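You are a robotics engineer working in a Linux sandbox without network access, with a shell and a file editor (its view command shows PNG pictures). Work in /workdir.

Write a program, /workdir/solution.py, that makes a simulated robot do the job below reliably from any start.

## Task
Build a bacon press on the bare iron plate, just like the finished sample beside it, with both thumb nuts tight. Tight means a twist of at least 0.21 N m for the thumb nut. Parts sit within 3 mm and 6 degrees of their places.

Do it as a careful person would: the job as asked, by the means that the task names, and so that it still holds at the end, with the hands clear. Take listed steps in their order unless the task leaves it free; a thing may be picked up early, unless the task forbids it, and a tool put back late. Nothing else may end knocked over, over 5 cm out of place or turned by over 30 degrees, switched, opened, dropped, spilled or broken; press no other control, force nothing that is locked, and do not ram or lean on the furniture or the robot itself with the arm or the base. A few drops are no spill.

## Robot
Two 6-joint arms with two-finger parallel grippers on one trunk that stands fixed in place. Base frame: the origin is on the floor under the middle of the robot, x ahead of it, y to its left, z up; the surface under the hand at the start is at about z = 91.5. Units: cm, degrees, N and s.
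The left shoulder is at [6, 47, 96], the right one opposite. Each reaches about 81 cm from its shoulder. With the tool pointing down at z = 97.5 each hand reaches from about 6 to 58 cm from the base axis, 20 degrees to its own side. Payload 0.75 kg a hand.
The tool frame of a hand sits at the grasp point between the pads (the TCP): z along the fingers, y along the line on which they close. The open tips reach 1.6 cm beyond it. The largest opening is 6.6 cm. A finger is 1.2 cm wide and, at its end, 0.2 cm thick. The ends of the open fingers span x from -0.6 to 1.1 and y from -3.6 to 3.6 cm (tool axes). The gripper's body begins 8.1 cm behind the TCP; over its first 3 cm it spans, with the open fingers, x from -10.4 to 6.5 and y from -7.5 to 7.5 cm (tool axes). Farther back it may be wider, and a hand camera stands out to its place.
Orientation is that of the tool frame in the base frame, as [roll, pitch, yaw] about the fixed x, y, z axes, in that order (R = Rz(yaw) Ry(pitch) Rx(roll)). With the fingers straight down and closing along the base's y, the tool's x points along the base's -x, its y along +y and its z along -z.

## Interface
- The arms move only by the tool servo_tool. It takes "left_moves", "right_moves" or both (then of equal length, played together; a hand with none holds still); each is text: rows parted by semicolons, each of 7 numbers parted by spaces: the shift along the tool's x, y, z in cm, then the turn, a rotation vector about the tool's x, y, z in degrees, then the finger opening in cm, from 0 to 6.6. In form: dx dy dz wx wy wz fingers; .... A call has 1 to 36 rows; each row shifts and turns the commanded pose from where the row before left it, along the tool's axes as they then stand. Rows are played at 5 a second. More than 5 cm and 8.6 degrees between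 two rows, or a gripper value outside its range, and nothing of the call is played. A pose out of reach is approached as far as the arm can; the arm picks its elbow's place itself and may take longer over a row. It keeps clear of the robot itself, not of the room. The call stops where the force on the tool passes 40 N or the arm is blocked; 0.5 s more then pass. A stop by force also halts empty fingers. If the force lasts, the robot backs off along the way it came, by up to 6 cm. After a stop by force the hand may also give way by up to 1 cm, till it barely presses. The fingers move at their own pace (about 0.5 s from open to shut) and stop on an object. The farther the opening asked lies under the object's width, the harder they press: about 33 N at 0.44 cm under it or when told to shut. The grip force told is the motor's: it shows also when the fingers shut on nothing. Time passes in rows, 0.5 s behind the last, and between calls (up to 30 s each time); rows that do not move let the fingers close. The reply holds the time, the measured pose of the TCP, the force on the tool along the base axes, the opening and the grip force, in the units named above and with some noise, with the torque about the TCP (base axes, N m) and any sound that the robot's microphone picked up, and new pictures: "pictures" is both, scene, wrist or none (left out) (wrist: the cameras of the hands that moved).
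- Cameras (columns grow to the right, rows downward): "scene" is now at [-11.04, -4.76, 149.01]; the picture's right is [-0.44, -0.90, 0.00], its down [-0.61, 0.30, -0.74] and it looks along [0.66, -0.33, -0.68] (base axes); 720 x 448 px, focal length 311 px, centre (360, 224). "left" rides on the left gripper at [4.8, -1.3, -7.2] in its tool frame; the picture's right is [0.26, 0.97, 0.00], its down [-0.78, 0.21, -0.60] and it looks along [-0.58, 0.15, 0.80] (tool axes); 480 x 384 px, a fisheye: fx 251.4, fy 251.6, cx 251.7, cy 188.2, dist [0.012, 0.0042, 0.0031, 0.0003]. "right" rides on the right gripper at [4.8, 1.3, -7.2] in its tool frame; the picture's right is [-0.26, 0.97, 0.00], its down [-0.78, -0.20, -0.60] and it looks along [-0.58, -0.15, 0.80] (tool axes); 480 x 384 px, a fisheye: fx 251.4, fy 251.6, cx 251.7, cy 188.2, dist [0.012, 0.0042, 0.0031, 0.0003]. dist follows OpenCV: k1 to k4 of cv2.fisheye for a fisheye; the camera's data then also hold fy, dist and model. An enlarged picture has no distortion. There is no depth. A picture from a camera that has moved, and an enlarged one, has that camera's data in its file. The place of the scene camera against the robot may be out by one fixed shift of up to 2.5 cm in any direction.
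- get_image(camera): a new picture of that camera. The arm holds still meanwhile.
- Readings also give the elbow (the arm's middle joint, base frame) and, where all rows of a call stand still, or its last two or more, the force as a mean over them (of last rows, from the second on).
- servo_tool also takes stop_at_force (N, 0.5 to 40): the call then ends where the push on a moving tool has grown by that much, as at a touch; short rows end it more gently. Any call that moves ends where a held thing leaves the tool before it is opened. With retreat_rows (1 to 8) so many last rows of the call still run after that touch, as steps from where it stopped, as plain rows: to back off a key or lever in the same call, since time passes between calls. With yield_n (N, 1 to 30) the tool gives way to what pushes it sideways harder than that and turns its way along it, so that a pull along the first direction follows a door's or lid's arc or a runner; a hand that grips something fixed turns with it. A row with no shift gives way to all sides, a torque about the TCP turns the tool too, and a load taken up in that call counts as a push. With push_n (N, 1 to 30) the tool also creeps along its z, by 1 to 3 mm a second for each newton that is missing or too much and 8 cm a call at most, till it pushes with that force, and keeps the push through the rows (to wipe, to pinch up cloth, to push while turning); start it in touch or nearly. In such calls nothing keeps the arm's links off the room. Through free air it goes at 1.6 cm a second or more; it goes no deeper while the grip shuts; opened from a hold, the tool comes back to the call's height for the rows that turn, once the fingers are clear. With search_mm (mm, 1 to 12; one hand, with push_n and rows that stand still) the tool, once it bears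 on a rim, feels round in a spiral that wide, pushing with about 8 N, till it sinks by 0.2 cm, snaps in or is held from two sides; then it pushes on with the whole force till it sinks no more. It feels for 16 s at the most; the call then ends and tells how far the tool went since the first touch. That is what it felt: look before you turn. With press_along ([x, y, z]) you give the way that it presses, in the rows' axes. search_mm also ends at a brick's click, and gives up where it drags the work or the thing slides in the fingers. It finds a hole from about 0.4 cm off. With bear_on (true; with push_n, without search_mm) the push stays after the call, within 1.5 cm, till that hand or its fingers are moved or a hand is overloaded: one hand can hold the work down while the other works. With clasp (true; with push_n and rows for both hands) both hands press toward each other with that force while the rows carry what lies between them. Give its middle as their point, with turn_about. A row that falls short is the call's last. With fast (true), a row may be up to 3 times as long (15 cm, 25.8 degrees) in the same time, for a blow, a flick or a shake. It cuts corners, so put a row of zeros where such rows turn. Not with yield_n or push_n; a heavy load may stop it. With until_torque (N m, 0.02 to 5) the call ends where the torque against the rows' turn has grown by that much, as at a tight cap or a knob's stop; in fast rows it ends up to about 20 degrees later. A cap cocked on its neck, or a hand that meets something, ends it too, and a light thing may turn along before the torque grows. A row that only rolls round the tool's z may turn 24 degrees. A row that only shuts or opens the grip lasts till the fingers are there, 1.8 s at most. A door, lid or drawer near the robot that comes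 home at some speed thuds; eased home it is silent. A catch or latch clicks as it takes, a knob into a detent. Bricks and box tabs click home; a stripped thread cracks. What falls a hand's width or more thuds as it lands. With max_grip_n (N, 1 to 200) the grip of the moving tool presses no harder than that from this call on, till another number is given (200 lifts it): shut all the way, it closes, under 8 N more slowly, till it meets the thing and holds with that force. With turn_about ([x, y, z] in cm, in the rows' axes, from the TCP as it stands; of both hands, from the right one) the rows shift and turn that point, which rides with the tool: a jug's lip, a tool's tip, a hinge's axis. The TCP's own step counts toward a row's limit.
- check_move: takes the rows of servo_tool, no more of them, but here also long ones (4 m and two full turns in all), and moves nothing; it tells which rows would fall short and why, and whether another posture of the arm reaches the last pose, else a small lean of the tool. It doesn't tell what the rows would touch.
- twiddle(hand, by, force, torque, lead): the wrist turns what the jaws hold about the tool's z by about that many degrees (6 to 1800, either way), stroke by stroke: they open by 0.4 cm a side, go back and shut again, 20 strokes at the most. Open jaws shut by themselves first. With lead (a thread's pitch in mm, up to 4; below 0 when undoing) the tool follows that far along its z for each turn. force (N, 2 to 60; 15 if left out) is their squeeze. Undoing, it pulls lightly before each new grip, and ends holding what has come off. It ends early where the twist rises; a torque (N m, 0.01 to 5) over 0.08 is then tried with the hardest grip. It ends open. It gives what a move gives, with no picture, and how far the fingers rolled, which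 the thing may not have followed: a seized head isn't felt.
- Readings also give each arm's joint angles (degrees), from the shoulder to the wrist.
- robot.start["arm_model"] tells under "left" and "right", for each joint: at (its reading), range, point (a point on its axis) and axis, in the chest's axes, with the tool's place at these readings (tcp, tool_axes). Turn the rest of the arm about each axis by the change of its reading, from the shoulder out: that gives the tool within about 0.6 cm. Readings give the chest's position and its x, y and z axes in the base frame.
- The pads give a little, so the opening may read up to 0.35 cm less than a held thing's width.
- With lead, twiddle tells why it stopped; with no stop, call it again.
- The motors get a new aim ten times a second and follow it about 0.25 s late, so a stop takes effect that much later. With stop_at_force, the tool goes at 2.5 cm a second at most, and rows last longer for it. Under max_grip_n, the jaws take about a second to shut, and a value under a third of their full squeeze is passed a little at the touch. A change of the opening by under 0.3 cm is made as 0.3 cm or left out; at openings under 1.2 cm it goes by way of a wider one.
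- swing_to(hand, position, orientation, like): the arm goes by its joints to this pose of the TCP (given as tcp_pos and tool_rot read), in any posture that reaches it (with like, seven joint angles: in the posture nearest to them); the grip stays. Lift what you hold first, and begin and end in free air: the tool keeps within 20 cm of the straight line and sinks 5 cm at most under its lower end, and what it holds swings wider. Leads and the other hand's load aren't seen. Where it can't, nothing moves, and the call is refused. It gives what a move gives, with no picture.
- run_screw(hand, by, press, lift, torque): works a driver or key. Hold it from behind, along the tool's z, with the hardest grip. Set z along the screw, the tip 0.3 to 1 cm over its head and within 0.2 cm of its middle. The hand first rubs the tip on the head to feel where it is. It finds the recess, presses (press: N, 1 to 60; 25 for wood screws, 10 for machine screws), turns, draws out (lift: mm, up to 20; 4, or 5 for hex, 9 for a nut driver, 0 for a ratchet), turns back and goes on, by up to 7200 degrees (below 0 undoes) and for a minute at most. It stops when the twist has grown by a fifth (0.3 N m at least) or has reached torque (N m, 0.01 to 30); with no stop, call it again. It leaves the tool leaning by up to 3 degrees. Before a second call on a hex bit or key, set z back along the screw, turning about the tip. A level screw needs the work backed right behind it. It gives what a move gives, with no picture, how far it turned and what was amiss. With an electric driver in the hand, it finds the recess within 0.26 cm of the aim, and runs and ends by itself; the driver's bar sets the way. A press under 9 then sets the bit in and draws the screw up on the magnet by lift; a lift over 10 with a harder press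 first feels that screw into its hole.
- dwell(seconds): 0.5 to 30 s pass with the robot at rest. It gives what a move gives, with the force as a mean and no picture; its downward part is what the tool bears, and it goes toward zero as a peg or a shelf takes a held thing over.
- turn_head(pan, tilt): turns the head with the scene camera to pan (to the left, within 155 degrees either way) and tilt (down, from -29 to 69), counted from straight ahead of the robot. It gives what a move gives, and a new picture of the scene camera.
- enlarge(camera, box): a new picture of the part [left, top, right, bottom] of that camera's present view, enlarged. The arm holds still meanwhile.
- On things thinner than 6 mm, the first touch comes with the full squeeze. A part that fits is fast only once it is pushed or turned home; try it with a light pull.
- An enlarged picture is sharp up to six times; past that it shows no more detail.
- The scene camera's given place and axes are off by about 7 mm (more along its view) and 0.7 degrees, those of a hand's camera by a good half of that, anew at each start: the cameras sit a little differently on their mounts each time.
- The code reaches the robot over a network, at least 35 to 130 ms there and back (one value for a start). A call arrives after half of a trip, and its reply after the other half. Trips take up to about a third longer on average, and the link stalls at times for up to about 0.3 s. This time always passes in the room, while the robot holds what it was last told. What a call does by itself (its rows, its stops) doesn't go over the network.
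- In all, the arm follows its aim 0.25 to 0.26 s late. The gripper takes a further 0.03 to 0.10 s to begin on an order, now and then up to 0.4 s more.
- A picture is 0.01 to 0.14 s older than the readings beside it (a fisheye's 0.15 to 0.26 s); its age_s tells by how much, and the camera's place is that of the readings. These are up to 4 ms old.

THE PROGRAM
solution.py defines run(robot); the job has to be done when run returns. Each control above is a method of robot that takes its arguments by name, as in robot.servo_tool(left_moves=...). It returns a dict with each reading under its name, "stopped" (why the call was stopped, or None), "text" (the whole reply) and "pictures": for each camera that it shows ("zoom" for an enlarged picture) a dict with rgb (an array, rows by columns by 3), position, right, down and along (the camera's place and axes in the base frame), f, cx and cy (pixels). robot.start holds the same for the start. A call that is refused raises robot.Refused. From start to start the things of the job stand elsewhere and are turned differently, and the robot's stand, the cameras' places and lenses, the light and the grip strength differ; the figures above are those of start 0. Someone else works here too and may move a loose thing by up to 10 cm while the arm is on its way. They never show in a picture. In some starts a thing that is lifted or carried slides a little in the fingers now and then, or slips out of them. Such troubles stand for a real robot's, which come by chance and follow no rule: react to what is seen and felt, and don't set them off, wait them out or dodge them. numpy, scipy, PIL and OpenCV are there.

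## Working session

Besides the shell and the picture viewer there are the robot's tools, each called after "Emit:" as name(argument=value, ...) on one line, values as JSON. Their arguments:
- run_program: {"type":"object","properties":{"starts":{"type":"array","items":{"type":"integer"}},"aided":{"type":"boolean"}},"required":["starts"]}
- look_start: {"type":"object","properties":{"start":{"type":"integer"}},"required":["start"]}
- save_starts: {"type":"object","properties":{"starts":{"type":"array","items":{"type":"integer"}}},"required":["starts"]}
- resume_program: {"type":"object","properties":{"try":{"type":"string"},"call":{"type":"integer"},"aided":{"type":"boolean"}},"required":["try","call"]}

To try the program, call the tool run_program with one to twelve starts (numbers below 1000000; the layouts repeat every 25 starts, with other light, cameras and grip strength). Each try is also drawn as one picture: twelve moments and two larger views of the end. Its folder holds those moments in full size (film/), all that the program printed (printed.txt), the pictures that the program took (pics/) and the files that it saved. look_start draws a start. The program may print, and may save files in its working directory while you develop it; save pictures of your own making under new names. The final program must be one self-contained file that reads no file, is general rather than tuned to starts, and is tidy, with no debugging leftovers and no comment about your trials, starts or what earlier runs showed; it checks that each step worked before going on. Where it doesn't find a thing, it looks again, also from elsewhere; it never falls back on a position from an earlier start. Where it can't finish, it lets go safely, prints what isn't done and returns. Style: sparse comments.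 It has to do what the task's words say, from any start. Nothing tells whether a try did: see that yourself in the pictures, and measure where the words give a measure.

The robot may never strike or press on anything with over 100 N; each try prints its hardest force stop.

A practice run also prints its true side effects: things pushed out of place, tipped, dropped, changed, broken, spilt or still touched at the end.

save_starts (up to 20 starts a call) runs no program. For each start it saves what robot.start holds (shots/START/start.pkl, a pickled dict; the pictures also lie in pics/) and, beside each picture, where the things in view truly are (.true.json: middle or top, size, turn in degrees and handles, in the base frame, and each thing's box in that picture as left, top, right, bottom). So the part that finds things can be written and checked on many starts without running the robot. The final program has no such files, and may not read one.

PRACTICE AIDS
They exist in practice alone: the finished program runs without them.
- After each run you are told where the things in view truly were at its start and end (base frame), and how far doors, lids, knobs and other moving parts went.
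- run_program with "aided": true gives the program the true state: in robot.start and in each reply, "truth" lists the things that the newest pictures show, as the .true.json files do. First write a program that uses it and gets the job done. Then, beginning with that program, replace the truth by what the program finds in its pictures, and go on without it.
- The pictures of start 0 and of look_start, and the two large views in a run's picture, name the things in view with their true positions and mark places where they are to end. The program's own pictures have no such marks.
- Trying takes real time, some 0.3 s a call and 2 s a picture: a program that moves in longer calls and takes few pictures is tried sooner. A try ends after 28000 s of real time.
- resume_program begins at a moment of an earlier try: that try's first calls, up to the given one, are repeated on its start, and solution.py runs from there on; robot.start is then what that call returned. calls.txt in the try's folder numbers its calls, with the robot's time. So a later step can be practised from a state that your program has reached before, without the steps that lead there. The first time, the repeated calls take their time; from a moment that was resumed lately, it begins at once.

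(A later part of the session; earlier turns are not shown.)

```bash
cd /workdir; ls -R runs/004_start0; cat runs/004_start0/printed.txt | cut -c1-400; cat runs/004_start0/calls.txt
```

```text
runs/004_start0:
calls.txt
film
film.png
pics
printed.txt
solution.py

runs/004_start0/film:
00_0s.png
01_0s.png
02_0s.png
03_0s.png
04_0s.png
05_0s.png
06_1s.png
07_1s.png
08_1s.png
09_1s.png
10_1s.png
11_1s.png

runs/004_start0/pics:
000_left.json
000_left.png
000_right.json
000_right.png
000_scene.json
000_scene.png
001_zoom.json
001_zoom.png
002_zoom.json
002_zoom.png
003_zoom.json
003_zoom.png
004_zoom.json
004_zoom.png
005_zoom.json
005_zoom.png
006_zoom.json
006_zoom.png
007_zoom.json
007_zoom.png
008_zoom.json
008_zoom.png
009_zoom.json
009_zoom.png
5.27 times; it has an f, cx and cy of its own
{'position': array([-11.04,  -4.76, 149.01]), 'right': array([-0.4423, -0.8969,  0.    ]), 'down': array([-0.6066,  0.2991, -0.7365]), 'along': array([ 0.6606, -0.3257, -0.6764]), 'f': 1639.1, 'cx': 1150.6, 'cy': 258.3, 'age_s': 0.04, 'rgb': (448, 720, 3)}
['stopped', 'text', '5.27 times; it has an f, cx and cy of its own', 'truth', 'pictures']
{'name': 'bacon press plate', 'centre': [43.5, -14.9, 96.9], 'size': [17.0, 9.5, 10.9], 'yaw': -96.0, 'tilt': 0, 'foot_top_z': [91.5, 102.4]}
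{'name': 'press weight', 'centre': [44.0, 5.0, 92.1], 'size': [13.5, 5.2, 1.2], 'yaw': -83.0, 'tilt': 0, 'foot_top_z': [91.5, 92.7]}
{'name': 'copper heat shield', 'centre': [34.7, 2.7, 92.0], 'size': [13.5, 3.6, 1.0], 'yaw': -102.0, 'tilt': 0, 'foot_top_z': [91.5, 92.5]}
{'name': 'walnut grip', 'centre': [47.5, -32.3, 92.5], 'size': [13.5, 2.8, 2.0], 'yaw': -88.0, 'tilt': 0, 'foot_top_z': [91.5, 93.5]}
{'name': 'steel spacer', 'centre': [40.0, -38.7, 93.2], 'size': [1.9, 1.9, 3.4], 'yaw': 83.0, 'tilt': 0, 'foot_top_z': [91.5, 94.9]}
{'name': 'brass ferrule', 'centre': [51.5, -44.5, 92.3], 'size': [2.2, 2.0, 1.6], 'yaw': -129.0, 'tilt': 0, 'foot_top_z': [91.5, 93.1]}
{'name': 'steel spacer', 'centre': [39.4, -27.7, 93.2], 'size': [1.9, 1.9, 3.4], 'yaw': -180.0, 'tilt': 0, 'foot_top_z': [91.5, 94.9]}
{'name': 'brass ferrule', 'centre': [59.8, -34.3, 92.3], 'size': [2.2, 2.0, 1.6], 'yaw': 13.0, 'tilt': 0, 'foot_top_z': [91.5, 93.1]}
{'name': 'thumb nut', 'centre': [33.8, -9.4, 92.2], 'size': [2.8, 2.8, 1.5], 'yaw': -110.0, 'tilt': 0, 'foot_top_z': [91.5, 93.0]}
{'name': 'thumb nut', 'centre': [33.6, -24.9, 92.2], 'size': [2.8, 2.8, 1.5], 'yaw': -91.0, 'tilt': 0, 'foot_top_z': [91.5, 93.0]}
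{'position': array([-11.04,  -4.76, 149.01]), 'right': array([-0.4423, -0.8969,  0.    ]), 'down': array([-0.6066,  0.2991, -0.7365]), 'along': array([ 0.6606, -0.3257, -0.6764]), 'f': 1741.6, 'cx': 724.0, 'cy': 190.4, 'age_s': 0.019, 'rgb': (448, 720, 3)}
{'position': array([-11.04,  -4.76, 149.01]), 'right': array([-0.4423, -0.8969,  0.    ]), 'down': array([-0.6066,  0.2991, -0.7365]), 'along': array([ 0.6606, -0.3257, -0.6764]), 'f': 1741.6, 'cx': 1144.0, 'cy': -61.6, 'age_s': 0.042, 'rgb': (448, 720, 3)}
{'position': array([-11.04,  -4.76, 149.01]), 'right': array([-0.4423, -0.8969,  0.    ]), 'down': array([-0.6066,  0.2991, -0.7365]), 'along': array([ 0.6606, -0.3257, -0.6764]), 'f': 1548.1, 'cx': 310.2, 'cy': 243.9, 'age_s': 0.022, 'rgb': (448, 720, 3)}
{'position': array([-11.04,  -4.76, 149.01]), 'right': array([-0.4423, -0.8969,  0.    ]), 'down': array([-0.6066,  0.2991, -0.7365]), 'along': array([ 0.6606, -0.3257, -0.6764]), 'f': 2035.6, 'cx': 654.5, 'cy': -77.1, 'age_s': 0.035, 'rgb': (448, 720, 3)}
{'position': array([-11.04,  -4.76, 149.01]), 'right': array([-0.4423, -0.8969,  0.    ]), 'down': array([-0.6066,  0.2991, -0.7365]), 'along': array([ 0.6606, -0.3257, -0.6764]), 'f': 746.4, 'cx': 528.0, 'cy': 185.6, 'age_s': 0.015, 'rgb': (448, 720, 3)}
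{'position': array([ 22.27, -30.41, 127.11]), 'right': array([ 0.2555,  0.9668, -0.0055]), 'down': array([ 0.7794, -0.2026,  0.5929]), 'along': array([ 0.5721, -0.1558, -0.8052]), 'f': 975.2, 'cx': -110.7, 'cy': 566.7, 'age_s': 0.234, 'rgb': (480, 480, 3)}
{'position': array([ 22.27, -30.41, 127.11]), 'right': array([ 0.2555,  0.9668, -0.0056]), 'down': array([ 0.7795, -0.2026,  0.5929]), 'along': array([ 0.5721, -0.1559, -0.8052]), 'f': 824.6, 'cx': 209.9, 'cy': 251.2, 'age_s': 0.213, 'rgb': (480, 480, 3)}
{'position': array([ 22.27, -30.4 , 127.11]), 'right': array([ 0.2555,  0.9668, -0.0056]), 'down': array([ 0.7795, -0.2025,  0.5929]), 'along': array([ 0.5721, -0.1559, -0.8052]), 'f': 111.9, 'cx': 239.8, 'cy': 239.8, 'age_s': 0.216, 'rgb': (480, 480, 3)}
0.45 times; it has an f, cx and cy of its own
{'stopped': None, 'text': 'right hand would fall short: row 1 (row 1: joint 5 at its end (1 is at the shoulder); short by 29.7 cm and 0.0 degrees; no clear posture reaches the last pose from here)', 'right hand would fall short': 'row 1 (row 1: joint 5 at its end (1 is at the shoulder); short by 29.7 cm and 0.0 degrees; no clear posture reaches the last pose from here)', 'truth': [{'name': 'bacon 
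1 0.1 s enlarge
2 0.1 s enlarge
3 0.2 s enlarge
4 0.3 s enlarge
5 0.4 s enlarge
6 0.5 s enlarge
7 0.6 s enlarge
8 0.7 s enlarge
9 0.7 s enlarge
10 0.8 s check_move
```

View /workdir/runs/004_start0/pics/001_zoom.png

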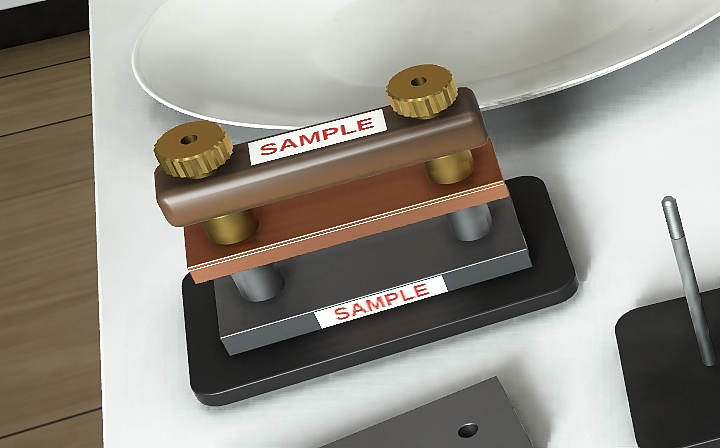

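View /workdir/runs/004_start0/pics/002_zoom.png

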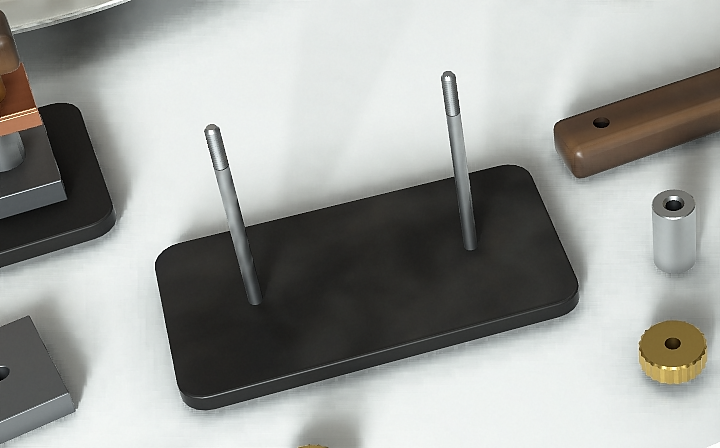

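View /workdir/runs/004_start0/pics/003_zoom.png

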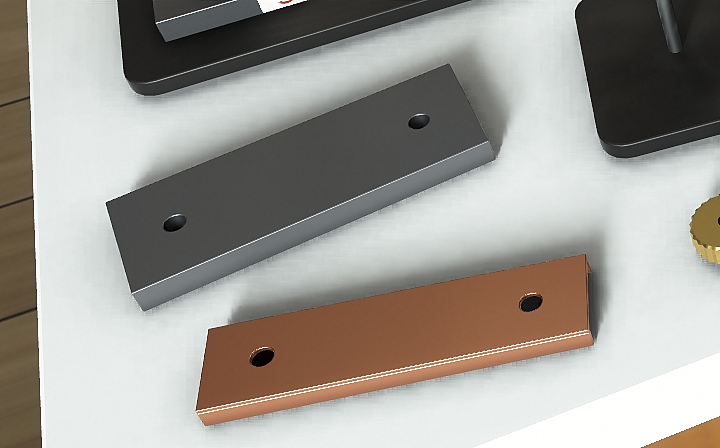

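View /workdir/runs/004_start0/pics/004_zoom.png

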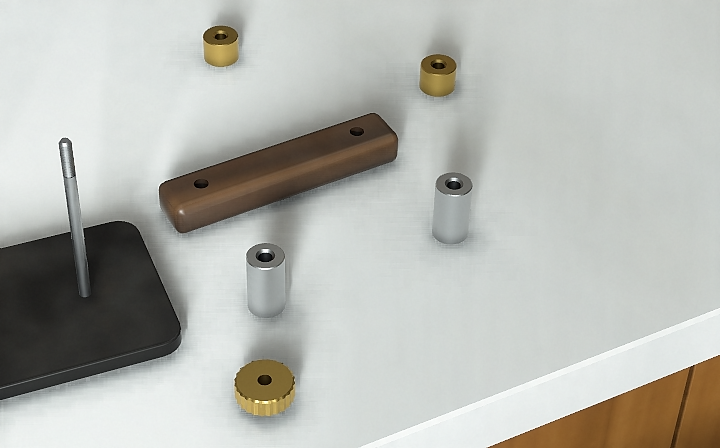

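View /workdir/runs/004_start0/pics/008_zoom.png

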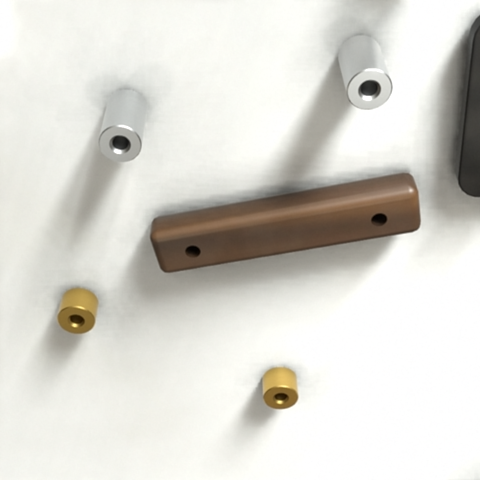

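View /workdir/runs/004_start0/film.png

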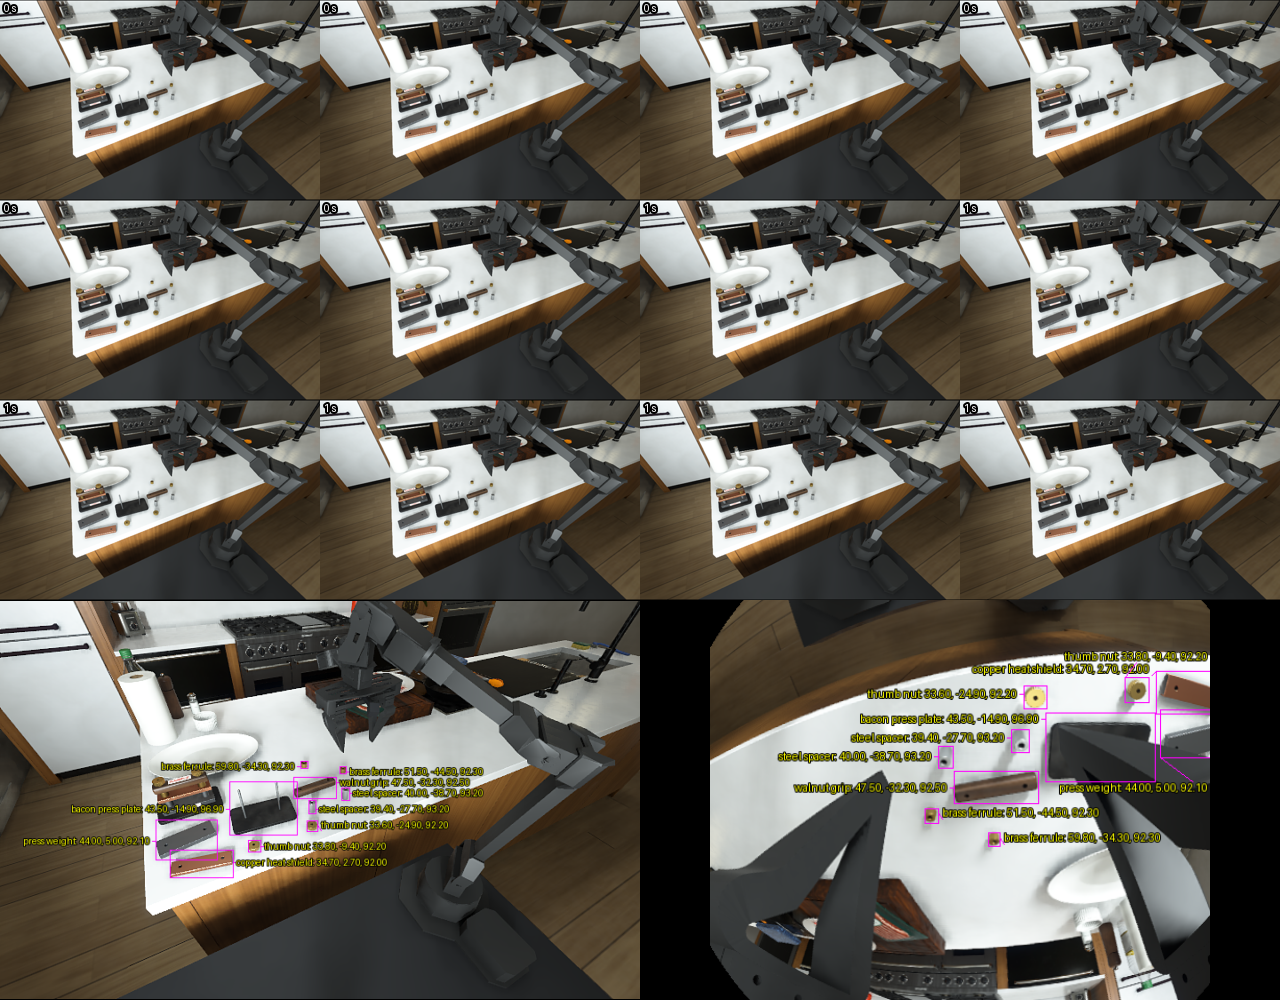

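```bash
cd /workdir; cat > solution.py <<'E'
import numpy as np, cv2, pickle, time, os
def run(robot):
    s=robot.start
    print(os.getcwd(), os.cpu_count())
    def mv(rows, **k):
        t=time.time()
        r=robot.servo_tool(right_moves=rows, **k)
        print(rows[:40].ljust(40), r['clock'], r['right_tcp_pos'], r['right_tool_rot'], r['right_force'], r['right_joint angles'], r['stopped'], round(time.time()-t,2))
        return r
    r=mv("0 0 0 0 0 0 6.6"); print(r['text']); print(list(r['pictures']))
    mv("0 0 0 0 0 0 6.6")
    mv("-3 3 3 0 0 0 6.6 ".replace('3','2.5')+";-2.5 2.5 2.5 0 0 0 6.6;-2.5 2.5 2.5 0 0 0 6.6;-2.5 0 2.5 0 0 0 6.6")
    mv("0 0 0 0 0 0 6.6")
    mv("0 0 0 0 0 0 6.6")
    r=robot.dwell(seconds=3); print(r['text'])
    for ax in range(3):
        for sg in (1,-1):
            for i in range(8):
                d=[0,0,0]; d[ax]=0.2*sg
                mv("%g %g %g 0 0 0 6.6"%tuple(d))
    for ax in range(3):
        for sg in (1,-1):
            for i in range(5):
                d=[0,0,0]; d[ax]=1*sg
                mv("0 0 0 %g %g %g 6.6"%tuple(d))
    t=time.time(); r=robot.get_image(camera='right'); print(time.time()-t, r['text'])
    t=time.time(); r=robot.enlarge(camera='right',box=[200,100,300,200]); print(time.time()-t, r['text'])
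    t=time.time(); r=robot.enlarge(camera='scene',box=[200,100,500,300]); print(time.time()-t, r['text'])
    r=mv("0 0 0 0 0 0 0",pictures='both'); print(r['text'])
    r=mv("0 0 0 0 0 0 2",pictures='wrist'); print(r['text'])
E
```

```text
(no output)
```

Emit:
run_program(starts=[0], aided=true)

```text
start 0: the program ran to its end; ended at 72 s after 89 calls; force stops 0; side effects: none; picture: runs/005_start0/film.png
truly, at the start (base frame, cm): bacon press plate middle [43.5, -14.9, 96.9], turned -96.0 degrees; press weight middle [44.0, 5.0, 92.1], turned -83.0 degrees; copper heat shield middle [34.7, 2.7, 92.0], turned -102.0 degrees; walnut grip middle [47.5, -32.3, 92.5], turned -88.0 degrees; steel spacer middle [40.0, -38.7, 93.2], turned 83.0 degrees; brass ferrule middle [51.5, -44.5, 92.3], turned -129.0 degrees; steel spacer middle [39.4, -27.7, 93.2], turned -180.0 degrees; brass ferrule middle [59.8, -34.3, 92.3], turned 13.0 degrees; thumb nut middle [33.8, -9.4, 92.2], turned -110.0 degrees; thumb nut middle [33.6, -24.9, 92.2], turned -91.0 degrees
truly, at the end (base frame, cm): bacon press plate middle [43.5, -14.9, 96.9], turned -96.0 degrees; press weight middle [44.0, 5.0, 92.1], turned -83.0 degrees; copper heat shield middle [34.7, 2.7, 92.0], turned -102.0 degrees; walnut grip middle [47.5, -32.3, 92.5], turned -88.0 degrees; steel spacer middle [40.0, -38.7, 93.2], turned 83.0 degrees; brass ferrule middle [51.5, -44.5, 92.3], turned -129.0 degrees; steel spacer middle [39.4, -27.7, 93.2], turned -180.0 degrees; brass ferrule middle [59.8, -34.3, 92.3], turned 13.0 degrees; thumb nut middle [33.8, -9.4, 92.2], turned -110.0 degrees; thumb nut middle [33.6, -24.9, 92.2], turned -91.0 degrees; finished sample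 press middle [56.5, 2.5, 97.1], turned -90.0 degrees
.2] None 1.09
0 0 0 0 0 -1 6.6                         68.9 [37.47, -24.16, 108.8] [-179.0, -1.5, 178.7] [10.5, 8.5, 5.8] [35.9, 7.3, 0.0, 75.5, 0.1, 99.1, 37.2] None 1.11
0 0 0 0 0 -1 6.6                         69.6 [37.46, -24.17, 108.81] [-179.0, -1.5, 179.8] [6.8, 4.9, 0.9] [35.9, 7.3, 0.0, 75.5, 0.1, 99.1, 36.1] None 1.01
2.1530842781066895 taken
1.3002254962921143 4.55 times; it has an f, cx and cy of its own
1.3767201900482178 2.24 times; it has an f, cx and cy of its own
0 0 0 0 0 0 0                            71.1 [37.45, -24.17, 108.83] [-179.0, -1.5, 179.8] [6.2, 4.0, 1.3] [35.9, 7.2, 0.0, 75.5, 0.1, 99.1, 36.0] None 3.5
clock: 71.1
left_tcp_pos: [30.07, 46.95, 119.43]
left_tool_rot: [179.7, -0.5, -180.0]
left_force: [-0.4, -0.3, -0.1]
left_mean force: [0.03, -0.04, -0.2]
left_ft_torque: [-0.03, -0.03, 0.03]
left_gripper_width: 6.6
left_grasp_force: 0.1
left_joint angles: [0.4, -16.5, 0.0, 81.0, -0.3, 116.1, 0.1]
left_elbow: [3.19, 47.01, 126.5]
right_tcp_pos: [37.45, -24.17, 108.83]
right_tool_rot: [-179.0, -1.5, 179.8]
right_force: [6.2, 4.0, 1.3]
right_mean force: [6.55, 4.38, 1.41]
right_ft_torque: [-0.09, 0.1, 0.01]
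right_gripper_width: 0.0
right_grasp_force: 24.5
right_joint angles: [35.9, 7.2, 0.0, 75.5, 0.1, 99.1, 36.0]
right_elbow: [13.91, -41.29, 125.01]
right joints allow a turn about the tool's z of: [130.0, -210.0]
chest position: [-0.01, -0.01, 95.99]
chest axes: [[1.0, 0.0, 0.0], [0.0, 1.0, 0.0], [0.0, 0.0, 1.0]]
head pan, tilt: [-26.2, 42.6]
0 0 0 0 0 0 2                            72.1 [37.45, -24.16, 108.84] [-179.0, -1.4, 179.8] [7.2, 5.0, 0.7] [35.9, 7.2, 0.0, 75.5, 0.1, 99.0, 36.0] None 3.02
clock: 72.1
left_tcp_pos: [30.07, 46.95, 119.43]
left_tool_rot: [179.7, -0.5, -180.0]
left_force: [0.1, 0.1, 0.2]
left_mean force: [0.02, 0.28, 0.08]
left_ft_torque: [-0.01, 0.02, -0.02]
left_gripper_width: 6.6
left_grasp_force: 0.1
left_joint angles: [0.4, -16.5, 0.0, 81.0, -0.3, 116.1, 0.1]
left_elbow: [3.19, 47.01, 126.5]
right_tcp_pos: [37.45, -24.16, 108.84]
right_tool_rot: [-179.0, -1.4, 179.8]
right_force: [7.2, 5.0, 0.7]
right_mean force: [6.75, 4.18, 1.67]
right_ft_torque: [-0.12, 0.1, -0.01]
right_gripper_width: 2.0
right_grasp_force: 0.1
right_joint angles: [35.9, 7.2, 0.0, 75.5, 0.1, 99.0, 36.0]
right_elbow: [13.8, -41.31, 125.0]
right joints allow a turn about the tool's z of: [130.0, -210.0]
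chest position: [-0.01, -0.01, 95.99]
chest axes: [[1.0, 0.0, 0.0], [0.0, 1.0, 0.0], [0.0, 0.0, 1.0]]
head pan, tilt: [-26.2, 42.6]
```

```bash
cd /workdir; cat runs/005_start0/printed.txt | cut -c1-220
```

```text
/workdir/runs/005_start0 2
0 0 0 0 0 0 6.6                          1.3 [27.17, -31.79, 119.79] [-179.7, -0.4, -179.9] [0.8, -0.5, 1.2] [35.7, -12.6, 0.0, 76.5, 0.0, 116.6, 35.6] None 2.08
clock: 1.3
left_tcp_pos: [30.1, 47.0, 119.43]
left_tool_rot: [179.8, -0.4, 180.0]
left_force: [0.4, 0.5, 1.1]
left_mean force: [0.11, 0.91, -0.33]
left_ft_torque: [-0.04, -0.1, -0.05]
left_gripper_width: 6.6
left_grasp_force: 0.1
left_joint angles: [0.2, -16.5, 0.0, 81.0, -0.3, 116.0, 0.1]
left_elbow: [3.19, 47.01, 126.5]
right_tcp_pos: [27.17, -31.79, 119.79]
right_tool_rot: [-179.7, -0.4, -179.9]
right_force: [0.8, -0.5, 1.2]
right_mean force: [0.87, -0.44, 1.04]
right_ft_torque: [0.08, 0.01, 0.06]
right_gripper_width: 6.6
right_grasp_force: 0.1
right_joint angles: [35.7, -12.6, 0.0, 76.5, 0.0, 116.6, 35.6]
right_elbow: [5.4, -47.39, 126.6]
right joints allow a turn about the tool's z of: [140.0, -210.0]
chest position: [-0.01, -0.01, 95.99]
chest axes: [[1.0, 0.0, 0.0], [0.0, 1.0, 0.0], [0.0, 0.0, 1.0]]
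head pan, tilt: [-26.2, 42.6]
[]
0 0 0 0 0 0 6.6                          2.1 [27.17, -31.79, 119.78] [-179.7, -0.4, -179.9] [1.2, 0.2, 1.1] [35.7, -12.6, 0.0, 76.5, 0.0, 116.6, 35.6] None 1.56
-2.5 2.5 2.5 0 0 0 6.6 ;-2.5 2.5 2.5 0 0 3.5 [36.68, -24.27, 110.09] [-179.6, -0.5, -179.9] [-6.1, -4.3, -2.8] [36.5, 5.5, 0.0, 75.4, 0.0, 99.8, 36.4] None 1.89
0 0 0 0 0 0 6.6                          4.2 [36.91, -24.27, 109.92] [-179.7, -0.4, 180.0] [-4.8, -2.9, -0.6] [36.3, 5.7, 0.0, 75.4, 0.0, 99.5, 36.3] None 1.14
0 0 0 0 0 0 6.6                          5.0 [36.93, -24.28, 109.92] [-179.7, -0.4, 180.0] [-5.2, -2.9, -1.2] [36.3, 5.7, 0.0, 75.4, 0.0, 99.5, 36.3] None 1.36
clock: 8.6
left_tcp_pos: [30.09, 46.98, 119.43]
left_tool_rot: [179.7, -0.5, -180.0]
left_force: [0.4, 1.1, -0.5]
left_mean force: [0.26, 0.66, -0.06]
left_ft_torque: [-0.01, -0.03, -0.06]
left_gripper_width: 6.6
left_grasp_force: 0.1
left_joint angles: [0.3, -16.5, 0.0, 81.0, -0.3, 116.1, 0.1]
left_elbow: [3.19, 47.01, 126.5]
right_tcp_pos: [36.96, -24.27, 109.91]
right_tool_rot: [-179.7, -0.4, 180.0]
right_force: [-3.0, -2.8, 0.2]
right_mean force: [-3.91, -2.09, -0.6]
right_ft_torque: [-0.17, 0.18, -0.01]
right_gripper_width: 6.6
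right_grasp_force: 0.0
right_joint angles: [36.3, 5.8, 0.0, 75.3, 0.0, 99.4, 36.3]
right_elbow: [13.2, -41.69, 125.19]
chest position: [-0.01, -0.01, 95.99]
chest axes: [[1.0, 0.0, 0.0], [0.0, 1.0, 0.0], [0.0, 0.0, 1.0]]
head pan, tilt: [-26.2, 42.6]
0.2 0 0 0 0 0 6.6                        9.4 [36.95, -24.27, 109.83] [-179.7, -0.4, 180.0] [5.5, 3.8, 6.4] [36.3, 5.8, 0.0, 75.5, 0.0, 99.3, 36.3] None 1.17
0.2 0 0 0 0 0 6.6                        10.2 [36.91, -24.25, 109.63] [-179.6, -0.6, -180.0] [7.0, 3.5, 6.7] [36.4, 5.8, 0.0, 75.9, 0.0, 99.1, 36.3] None 1.17
0.2 0 0 0 0 0 6.6                        10.9 [36.76, -24.26, 109.35] [-179.3, -1.0, -179.9] [8.4, 5.1, 8.4] [36.5, 5.8, 0.0, 76.5, 0.0, 99.0, 36.4] None 2.04
0.2 0 0 0 0 0 6.6                        11.7 [36.64, -24.21, 109.23] [-179.2, -1.1, -179.9] [9.4, 6.2, 7.1] [36.6, 5.7, 0.0, 76.7, 0.0, 99.0, 36.5] None 1.29
0.2 0 0 0 0 0 6.6                        12.5 [36.5, -24.14, 109.05] [-179.0, -1.3, -179.9] [11.8, 8.4, 6.6] [36.9, 5.7, 0.0, 77.1, 0.0, 98.9, 36.7] None 1.23
0.2 0 0 0 0 0 6.6                        13.3 [36.31, -24.17, 108.93] [-178.9, -1.5, -179.9] [13.6, 9.5, 7.9] [37.0, 5.5, 0.0, 77.6, 0.0, 98.8, 36.9] None 1.43
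0.2 0 0 0 0 0 6.6                        14.1 [36.14, -24.12, 108.91] [-178.9, -1.5, -179.9] [13.0, 10.0, 6.7] [37.2, 5.4, 0.0, 77.8, 0.0, 98.7, 37.1] None 1.45
0.2 0 0 0 0 0 6.6                        14.8 [35.94, -24.16, 108.9] [-178.8, -1.5, -179.9] [12.1, 9.1, 7.1] [37.4, 5.0, 0.0, 78.4, 0.0, 98.6, 37.2] None 1.35
-0.2 0 0 0 0 0 6.6                       15.6 [35.92, -24.16, 108.91] [-178.9, -1.5, -179.9] [7.0, 5.9, 1.6] [37.4, 4.9, 0.0, 78.4, 0.0, 98.6, 37.3] None 1.21
-0.2 0 0 0 0 0 6.6                       16.4 [35.92, -24.16, 108.92] [-178.9, -1.5, -179.9] [0.4, 1.3, -2.1] [37.4, 4.9, 0.0, 78.4, 0.0, 98.6, 37.3] None 1.93
-0.2 0 0 0 0 0 6.6                       17.2 [36.07, -24.23, 109.05] [-179.0, -1.3, -180.0] [-4.2, -2.8, -7.7] [37.1, 4.9, 0.0, 78.2, 0.0, 98.6, 37.0] None 1.16
-0.2 0 0 0 0 0 6.6                       18.0 [36.19, -24.32, 109.15] [-179.2, -1.1, -179.9] [-6.6, -3.5, -6.4] [36.9, 4.9, 0.0, 77.9, 0.0, 98.6, 36.8] None 1.14
-0.2 0 0 0 0 0 6.6                       18.8 [36.38, -24.37, 109.4] [-179.5, -0.7, -180.0] [-8.2, -6.2, -7.4] [36.7, 4.9, 0.0, 77.5, 0.0, 98.6, 36.6] None 1.08
-0.2 0 0 0 0 0 6.6                       19.6 [36.53, -24.39, 109.63] [-179.7, -0.4, 180.0] [-9.4, -7.0, -8.2] [36.5, 4.9, 0.0, 77.0, 0.0, 98.6, 36.4] None 1.25
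-0.2 0 0 0 0 0 6.6                       20.3 [36.71, -24.43, 109.75] [-179.8, -0.3, 180.0] [-10.7, -7.7, -8.5] [36.3, 5.0, 0.0, 76.6, 0.0, 98.8, 36.3] None 1.3
-0.2 0 0 0 0 0 6.6                       21.1 [37.0, -24.45, 109.75] [-179.8, -0.3, 180.0] [-11.2, -7.1, -8.7] [36.1, 5.5, 0.0, 76.0, 0.0, 98.9, 36.0] None 1.49
0 0.2 0 0 0 0 6.6                        21.9 [37.03, -24.32, 109.66] [-179.7, -0.4, -180.0] [-10.8, -9.4, -8.0] [36.1, 5.7, 0.0, 75.9, 0.0, 98.9, 36.0] None 2.21
0 0.2 0 0 0 0 6.6                        22.7 [37.06, -24.07, 109.81] [-179.8, -0.3, 180.0] [-10.3, -8.7, -9.3] [36.4, 6.0, 0.0, 75.2, 0.0, 99.1, 36.3] None 1.51
0 0.2 0 0 0 0 6.6                        23.5 [36.99, -23.91, 109.74] [-179.7, -0.3, -179.9] [-10.7, -8.3, -7.6] [36.7, 6.2, 0.0, 75.1, 0.0, 99.1, 36.5] None 1.31
0 0.2 0 0 0 0 6.6                        24.2 [36.99, -23.76, 109.77] [-179.8, -0.3, -179.9] [-10.5, -9.7, -8.9] [36.9, 6.3, 0.0, 74.9, 0.0, 99.1, 36.7] None 1.25
0 0.2 0 0 0 0 6.6                        25.0 [37.04, -23.49, 109.78] [-179.8, -0.3, -179.9] [-11.4, -8.6, -9.1] [37.1, 6.7, 0.0, 74.4, 0.0, 99.3, 37.0] None 1.35
0 0.2 0 0 0 0 6.6                        25.8 [37.0, -23.33, 109.67] [-179.7, -0.3, -179.9] [-10.8, -8.6, -8.8] [37.3, 6.9, 0.0, 74.3, 0.0, 99.3, 37.2] None 1.36
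0 0.2 0 0 0 0 6.6                        26.6 [37.07, -23.1, 109.72] [-179.8, -0.3, -179.9] [-10.5, -9.1, -8.9] [37.6, 7.3, 0.0, 73.8, 0.0, 99.3, 37.5] None 0.97
0 0.2 0 0 0 0 6.6                        27.4 [37.06, -22.91, 109.7] [-179.8, -0.3, 180.0] [-10.0, -9.6, -8.5] [37.8, 7.5, 0.0, 73.5, 0.0, 99.4, 37.7] None 2.1
0 -0.2 0 0 0 0 6.6                       28.2 [37.03, -22.93, 109.71] [-179.7, -0.3, 180.0] [-8.2, -6.9, -7.3] [37.8, 7.5, 0.0, 73.4, 0.0, 99.5, 37.7] None 1.04
0 -0.2 0 0 0 0 6.6                       28.9 [37.11, -22.99, 109.72] [-179.7, -0.3, 180.0] [3.2, 3.3, 4.5] [37.7, 7.5, 0.0, 73.4, 0.0, 99.5, 37.6] None 1.26
0 -0.2 0 0 0 0 6.6                       29.7 [37.14, -23.14, 109.61] [-179.6, -0.5, 180.0] [5.5, 5.2, 7.9] [37.4, 7.5, 0.0, 73.6, 0.0, 99.5, 37.4] None 1.61
0 -0.2 0 0 0 0 6.6                       30.5 [37.19, -23.33, 109.44] [-179.4, -0.8, -179.9] [7.3, 6.2, 7.4] [37.2, 7.5, 0.0, 73.9, 0.0, 99.5, 37.1] None 1.73
0 -0.2 0 0 0 0 6.6                       31.3 [37.25, -23.49, 109.35] [-179.3, -0.9, -179.9] [7.9, 7.7, 7.9] [36.9, 7.5, 0.0, 74.2, 0.0, 99.5, 36.8] None 1.4
0 -0.2 0 0 0 0 6.6                       32.1 [37.3, -23.65, 109.13] [-179.2, -1.1, -180.0] [9.3, 7.8, 7.7] [36.7, 7.5, 0.0, 74.6, 0.0, 99.3, 36.6] None 1.3
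0 -0.2 0 0 0 0 6.6                       32.9 [37.39, -23.87, 109.03] [-179.1, -1.2, -180.0] [10.8, 8.4, 7.3] [36.4, 7.5, 0.0, 74.8, 0.0, 99.3, 36.3] None 2.12
0 -0.2 0 0 0 0 6.6                       33.6 [37.44, -23.99, 108.92] [-179.0, -1.4, 180.0] [10.7, 9.0, 7.9] [36.2, 7.5, 0.0, 75.0, 0.0, 99.3, 36.1] None 1.17
0 0 0.2 0 0 0 6.6                        34.4 [37.4, -24.03, 108.65] [-178.9, -1.5, -180.0] [11.8, 9.8, 7.2] [36.2, 7.5, 0.0, 75.6, 0.0, 98.9, 36.1] None 1.28
0 0 0.2 0 0 0 6.6                        35.2 [37.39, -24.05, 108.38] [-178.8, -1.6, 180.0] [13.4, 10.3, 7.4] [36.2, 7.4, 0.0, 76.2, 0.0, 98.4, 36.1] None 1.37
0 0 0.2 0 0 0 6.6                        36.0 [37.42, -24.04, 108.19] [-178.9, -1.5, -180.0] [13.0, 9.8, 6.8] [36.2, 7.3, 0.0, 76.6, 0.0, 98.0, 36.1] None 1.2
0 0 0.2 0 0 0 6.6                        36.8 [37.43, -24.02, 108.05] [-178.9, -1.5, -180.0] [12.5, 9.9, 7.3] [36.2, 7.3, 0.0, 76.9, 0.0, 97.6, 36.1] None 1.49
0 0 0.2 0 0 0 6.6                        37.5 [37.38, -24.07, 107.83] [-178.9, -1.5, -180.0] [13.5, 9.6, 6.9] [36.1, 7.2, 0.0, 77.5, 0.0, 97.2, 36.1] None 1.28
0 0 0.2 0 0 0 6.6                        38.3 [37.37, -24.06, 107.71] [-178.9, -1.5, -180.0] [13.1, 9.2, 6.5] [36.1, 7.1, 0.0, 77.8, 0.0, 97.0, 36.1] None 2.07
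0 0 0.2 0 0 0 6.6                        39.1 [37.35, -24.07, 107.43] [-178.8, -1.6, 180.0] [13.5, 10.2, 7.7] [36.1, 7.1, 0.0, 78.4, 0.0, 96.5, 36.1] None 1.43
0 0 0.2 0 0 0 6.6                        39.9 [37.37, -24.09, 107.22] [-178.9, -1.5, 180.0] [13.4, 10.3, 6.6] [36.1, 7.0, 0.0, 78.9, 0.0, 96.0, 36.1] None 1.44
0 0 -0.2 0 0 0 6.6                       40.7 [37.37, -24.09, 107.22] [-178.9, -1.5, 180.0] [3.7, 4.2, -2.3] [36.1, 7.0, 0.0, 78.9, 0.0, 96.0, 36.1] None 1.51
0 0 -0.2 0 0 0 6.6                       41.5 [37.27, -24.15, 107.29] [-178.8, -1.7, 180.0] [1.5, 1.2, -5.7] [36.1, 7.0, 0.0, 78.9, 0.0, 96.3, 36.1] None 1.29
0 0 -0.2 0 0 0 6.6                       42.2 [37.25, -24.19, 107.48] [-178.7, -1.8, 180.0] [-0.6, -0.8, -7.5] [36.1, 7.0, 0.0, 78.5, 0.0, 96.8, 36.1] None 1.26
0 0 -0.2 0 0 0 6.6                       43.0 [37.21, -24.21, 107.59] [-178.7, -1.8, 180.0] [-0.6, -0.3, -7.4] [36.1, 6.9, 0.0, 78.3, 0.0, 97.0, 36.1] None 1.09
0 0 -0.2 0 0 0 6.6                       43.8 [37.22, -24.21, 107.96] [-178.8, -1.7, 180.0] [-1.6, -0.3, -6.9] [36.1, 6.9, 0.0, 77.6, 0.0, 97.6, 36.1] None 1.89
0 0 -0.2 0 0 0 6.6                       44.6 [37.21, -24.21, 108.18] [-178.8, -1.6, 180.0] [-0.6, -1.4, -7.6] [36.1, 6.9, 0.0, 77.2, 0.0, 98.0, 36.1] None 1.02
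0 0 -0.2 0 0 0 6.6                       45.4 [37.21, -24.21, 108.5] [-178.9, -1.5, 180.0] [-2.2, -2.5, -7.5] [36.1, 6.9, 0.0, 76.6, 0.0, 98.4, 36.1] None 1.27
0 0 -0.2 0 0 0 6.6                       46.2 [37.2, -24.23, 108.7] [-178.9, -1.5, 180.0] [-2.9, -1.8, -7.5] [36.1, 6.9, 0.0, 76.2, 0.0, 98.8, 36.1] None 1.03
0 0 0 1 0 0 6.6                          46.9 [37.19, -24.36, 109.05] [-178.3, -1.2, 180.0] [-5.3, -3.9, -8.0] [36.3, 6.9, 0.0, 75.6, -0.6, 99.5, 36.2] None 1.13
0 0 0 1 0 0 6.6                          47.7 [37.08, -24.34, 109.47] [-177.8, -0.9, 180.0] [-8.5, -6.4, -8.7] [36.7, 6.9, 0.0, 74.8, -1.2, 100.5, 36.4] None 1.33
0 0 0 1 0 0 6.6                          48.5 [36.97, -24.45, 109.77] [-177.0, -0.7, -179.9] [-11.2, -9.1, -8.1] [37.1, 6.9, 0.0, 74.2, -2.0, 101.3, 36.6] None 1.06
0 0 0 1 0 0 6.6                          49.3 [37.05, -24.49, 109.72] [-176.3, -0.4, -179.9] [-9.9, -9.4, -9.5] [37.4, 7.0, 0.0, 74.1, -2.8, 101.5, 36.7] None 2.15
0 0 0 1 0 0 6.6                          50.1 [37.01, -24.46, 109.74] [-175.0, -0.4, -179.8] [-11.1, -10.1, -8.2] [37.9, 7.6, 0.0, 73.4, -3.7, 102.4, 36.9] None 1.38
0 0 0 -1 0 0 6.6                         50.9 [37.1, -24.37, 109.74] [-175.6, -0.4, -179.8] [2.7, 2.5, 5.0] [37.7, 7.6, 0.0, 73.4, -3.2, 102.0, 36.8] None 1.46
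0 0 0 -1 0 0 6.6                         51.6 [37.22, -24.3, 109.68] [-176.3, -0.5, -179.8] [5.7, 3.8, 5.9] [37.4, 7.6, 0.0, 73.4, -2.7, 101.6, 36.7] None 1.26
0 0 0 -1 0 0 6.6                         52.4 [37.25, -24.14, 109.32] [-177.2, -0.9, -179.9] [8.1, 7.2, 6.6] [37.1, 7.6, 0.0, 74.1, -1.7, 100.7, 36.6] None 0.98
0 0 0 -1 0 0 6.6                         53.2 [37.28, -24.14, 109.13] [-177.8, -1.4, -179.9] [10.9, 8.4, 6.9] [36.6, 7.6, 0.0, 74.5, -0.9, 100.3, 36.3] None 1.27
0 0 0 -1 0 0 6.6                         54.0 [37.36, -24.06, 108.88] [-178.6, -1.6, -179.9] [12.0, 9.6, 7.3] [36.3, 7.6, 0.0, 75.0, -0.2, 99.6, 36.2] None 1.3
0 0 0 0 1 0 6.6                          54.8 [37.39, -24.12, 108.89] [-179.2, -2.0, 180.0] [7.1, 6.9, 1.5] [35.8, 7.6, 0.0, 75.0, 0.6, 99.6, 35.8] None 1.93
0 0 0 0 1 0 6.6                          55.6 [37.16, -24.26, 109.08] [-179.0, -2.8, -180.0] [-6.6, -4.5, -7.0] [35.7, 7.6, 0.0, 74.7, 0.9, 100.7, 35.8] None 1.05
0 0 0 0 1 0 6.6                          56.3 [37.05, -24.38, 109.55] [-179.6, -3.6, 179.9] [-11.3, -7.6, -8.9] [35.2, 7.6, 0.0, 73.7, 1.8, 101.9, 35.5] None 1.12
0 0 0 0 1 0 6.6                          57.1 [36.97, -24.35, 109.68] [-179.7, -4.3, 179.9] [-12.6, -7.0, -9.2] [35.0, 7.9, 0.0, 73.1, 2.3, 102.7, 35.5] None 1.13
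0 0 0 0 1 0 6.6                          57.9 [37.01, -24.33, 109.73] [-179.9, -5.1, 179.9] [-12.0, -6.1, -9.0] [34.7, 8.4, 0.0, 72.3, 3.0, 103.5, 35.3] None 1.15
0 0 0 0 -1 0 6.6                         58.7 [37.2, -24.3, 109.66] [-180.0, -4.7, 179.9] [5.6, 3.2, 6.3] [34.7, 8.5, 0.0, 72.4, 2.8, 103.1, 35.3] None 1.41
0 0 0 0 -1 0 6.6                         59.5 [37.25, -24.25, 109.31] [-179.4, -4.3, 179.9] [7.9, 5.1, 6.0] [35.0, 8.5, 0.0, 73.0, 2.1, 102.3, 35.4] None 1.17
0 0 0 0 -1 0 6.6                         60.2 [37.35, -24.18, 109.11] [-179.2, -3.7, -180.0] [11.9, 7.9, 7.4] [35.3, 8.5, 0.0, 73.4, 1.5, 101.6, 35.5] None 2.22
0 0 0 0 -1 0 6.6                         61.0 [37.46, -24.13, 108.74] [-178.9, -2.9, 180.0] [13.9, 8.5, 8.1] [35.6, 8.2, 0.0, 74.4, 0.8, 100.4, 35.7] None 1.42
0 0 0 0 -1 0 6.6                         61.8 [37.47, -24.13, 108.75] [-179.0, -1.8, -180.0] [14.2, 9.8, 6.6] [35.8, 7.6, 0.0, 75.2, 0.3, 99.3, 35.8] None 1.53
0 0 0 0 0 1 6.6                          62.6 [37.48, -24.12, 108.76] [-178.9, -1.5, 179.1] [13.5, 9.5, 7.5] [36.0, 7.5, 0.0, 75.3, 0.1, 99.1, 36.9] None 1.18
0 0 0 0 0 1 6.6                          63.4 [37.47, -24.12, 108.76] [-178.9, -1.5, 178.2] [8.0, 4.9, 0.8] [36.0, 7.5, 0.0, 75.3, 0.1, 99.1, 37.8] None 1.33
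0 0 0 0 0 1 6.6                          64.2 [37.47, -24.13, 108.77] [-178.9, -1.5, 177.3] [10.5, 8.5, 5.3] [36.0, 7.4, 0.0, 75.4, 0.1, 99.1, 38.6] None 1.29
0 0 0 0 0 1 6.6                          65.0 [37.46, -24.13, 108.77] [-178.9, -1.5, 176.0] [11.1, 8.3, 4.6] [36.0, 7.4, 0.0, 75.4, 0.1, 99.1, 39.9] None 1.3
0 0 0 0 0 1 6.6                          65.7 [37.48, -24.16, 108.78] [-178.8, -1.4, 175.3] [8.5, 7.8, 3.6] [35.9, 7.4, 0.0, 75.4, 0.1, 99.1, 40.6] None 1.98
0 0 0 0 0 -1 6.6                         66.5 [37.47, -24.17, 108.79] [-178.9, -1.4, 175.6] [8.5, 6.7, 2.5] [35.9, 7.4, 0.0, 75.4, 0.1, 99.1, 40.2] None 1.12
0 0 0 0 0 -1 6.6                         67.3 [37.48, -24.16, 108.8] [-178.9, -1.4, 176.6] [10.6, 8.3, 4.2] [35.9, 7.3, 0.0, 75.4, 0.1, 99.1, 39.2] None 1.27
0 0 0 0 0 -1 6.6                         68.1 [37.48, -24.16, 108.8] [-178.9, -1.5, 177.7] [11.2, 7.7, 5.2] [35.9, 7.3, 0.0, 75.4, 0.1, 99.1, 38.2] None 1.09
0 0 0 0 0 -1 6.6                         68.9 [37.47, -24.16, 108.8] [-179.0, -1.5, 178.7] [10.5, 8.5, 5.8] [35.9, 7.3, 0.0, 75.5, 0.1, 99.1, 37.2] None 1.11
0 0 0 0 0 -1 6.6                         69.6 [37.46, -24.17, 108.81] [-179.0, -1.5, 179.8] [6.8, 4.9, 0.9] [35.9, 7.3, 0.0, 75.5, 0.1, 99.1, 36.1] None 1.01
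2.1530842781066895 taken
1.3002254962921143 4.55 times; it has an f, cx and cy of its own
1.3767201900482178 2.24 times; it has an f, cx and cy of its own
0 0 0 0 0 0 0                            71.1 [37.45, -24.17, 108.83] [-179.0, -1.5, 179.8] [6.2, 4.0, 1.3] [35.9, 7.2, 0.0, 75.5, 0.1, 99.1, 36.0] None 3.5
clock: 71.1
left_tcp_pos: [30.07, 46.95, 119.43]
left_tool_rot: [179.7, -0.5, -180.0]
left_force: [-0.4, -0.3, -0.1]
left_mean force: [0.03, -0.04, -0.2]
left_ft_torque: [-0.03, -0.03, 0.03]
left_gripper_width: 6.6
left_grasp_force: 0.1
left_joint angles: [0.4, -16.5, 0.0, 81.0, -0.3, 116.1, 0.1]
left_elbow: [3.19, 47.01, 126.5]
right_tcp_pos: [37.45, -24.17, 108.83]
right_tool_rot: [-179.0, -1.5, 179.8]
right_force: [6.2, 4.0, 1.3]
right_mean force: [6.55, 4.38, 1.41]
right_ft_torque: [-0.09, 0.1, 0.01]
right_gripper_width: 0.0
right_grasp_force: 24.5
right_joint angles: [35.9, 7.2, 0.0, 75.5, 0.1, 99.1, 36.0]
right_elbow: [13.91, -41.29, 125.01]
right joints allow a turn about the tool's z of: [130.0, -210.0]
chest position: [-0.01, -0.01, 95.99]
chest axes: [[1.0, 0.0, 0.0], [0.0, 1.0, 0.0], [0.0, 0.0, 1.0]]
head pan, tilt: [-26.2, 42.6]
0 0 0 0 0 0 2                            72.1 [37.45, -24.16, 108.84] [-179.0, -1.4, 179.8] [7.2, 5.0, 0.7] [35.9, 7.2, 0.0, 75.5, 0.1, 99.0, 36.0] None 3.02
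clock: 72.1
left_tcp_pos: [30.07, 46.95, 119.43]
left_tool_rot: [179.7, -0.5, -180.0]
left_force: [0.1, 0.1, 0.2]
left_mean force: [0.02, 0.28, 0.08]
left_ft_torque: [-0.01, 0.02, -0.02]
left_gripper_width: 6.6
left_grasp_force: 0.1
left_joint angles: [0.4, -16.5, 0.0, 81.0, -0.3, 116.1, 0.1]
left_elbow: [3.19, 47.01, 126.5]
right_tcp_pos: [37.45, -24.16, 108.84]
right_tool_rot: [-179.0, -1.4, 179.8]
right_force: [7.2, 5.0, 0.7]
right_mean force: [6.75, 4.18, 1.67]
right_ft_torque: [-0.12, 0.1, -0.01]
right_gripper_width: 2.0
right_grasp_force: 0.1
right_joint angles: [35.9, 7.2, 0.0, 75.5, 0.1, 99.0, 36.0]
right_elbow: [13.8, -41.31, 125.0]
right joints allow a turn about the tool's z of: [130.0, -210.0]
chest position: [-0.01, -0.01, 95.99]
chest axes: [[1.0, 0.0, 0.0], [0.0, 1.0, 0.0], [0.0, 0.0, 1.0]]
head pan, tilt: [-26.2, 42.6]
```

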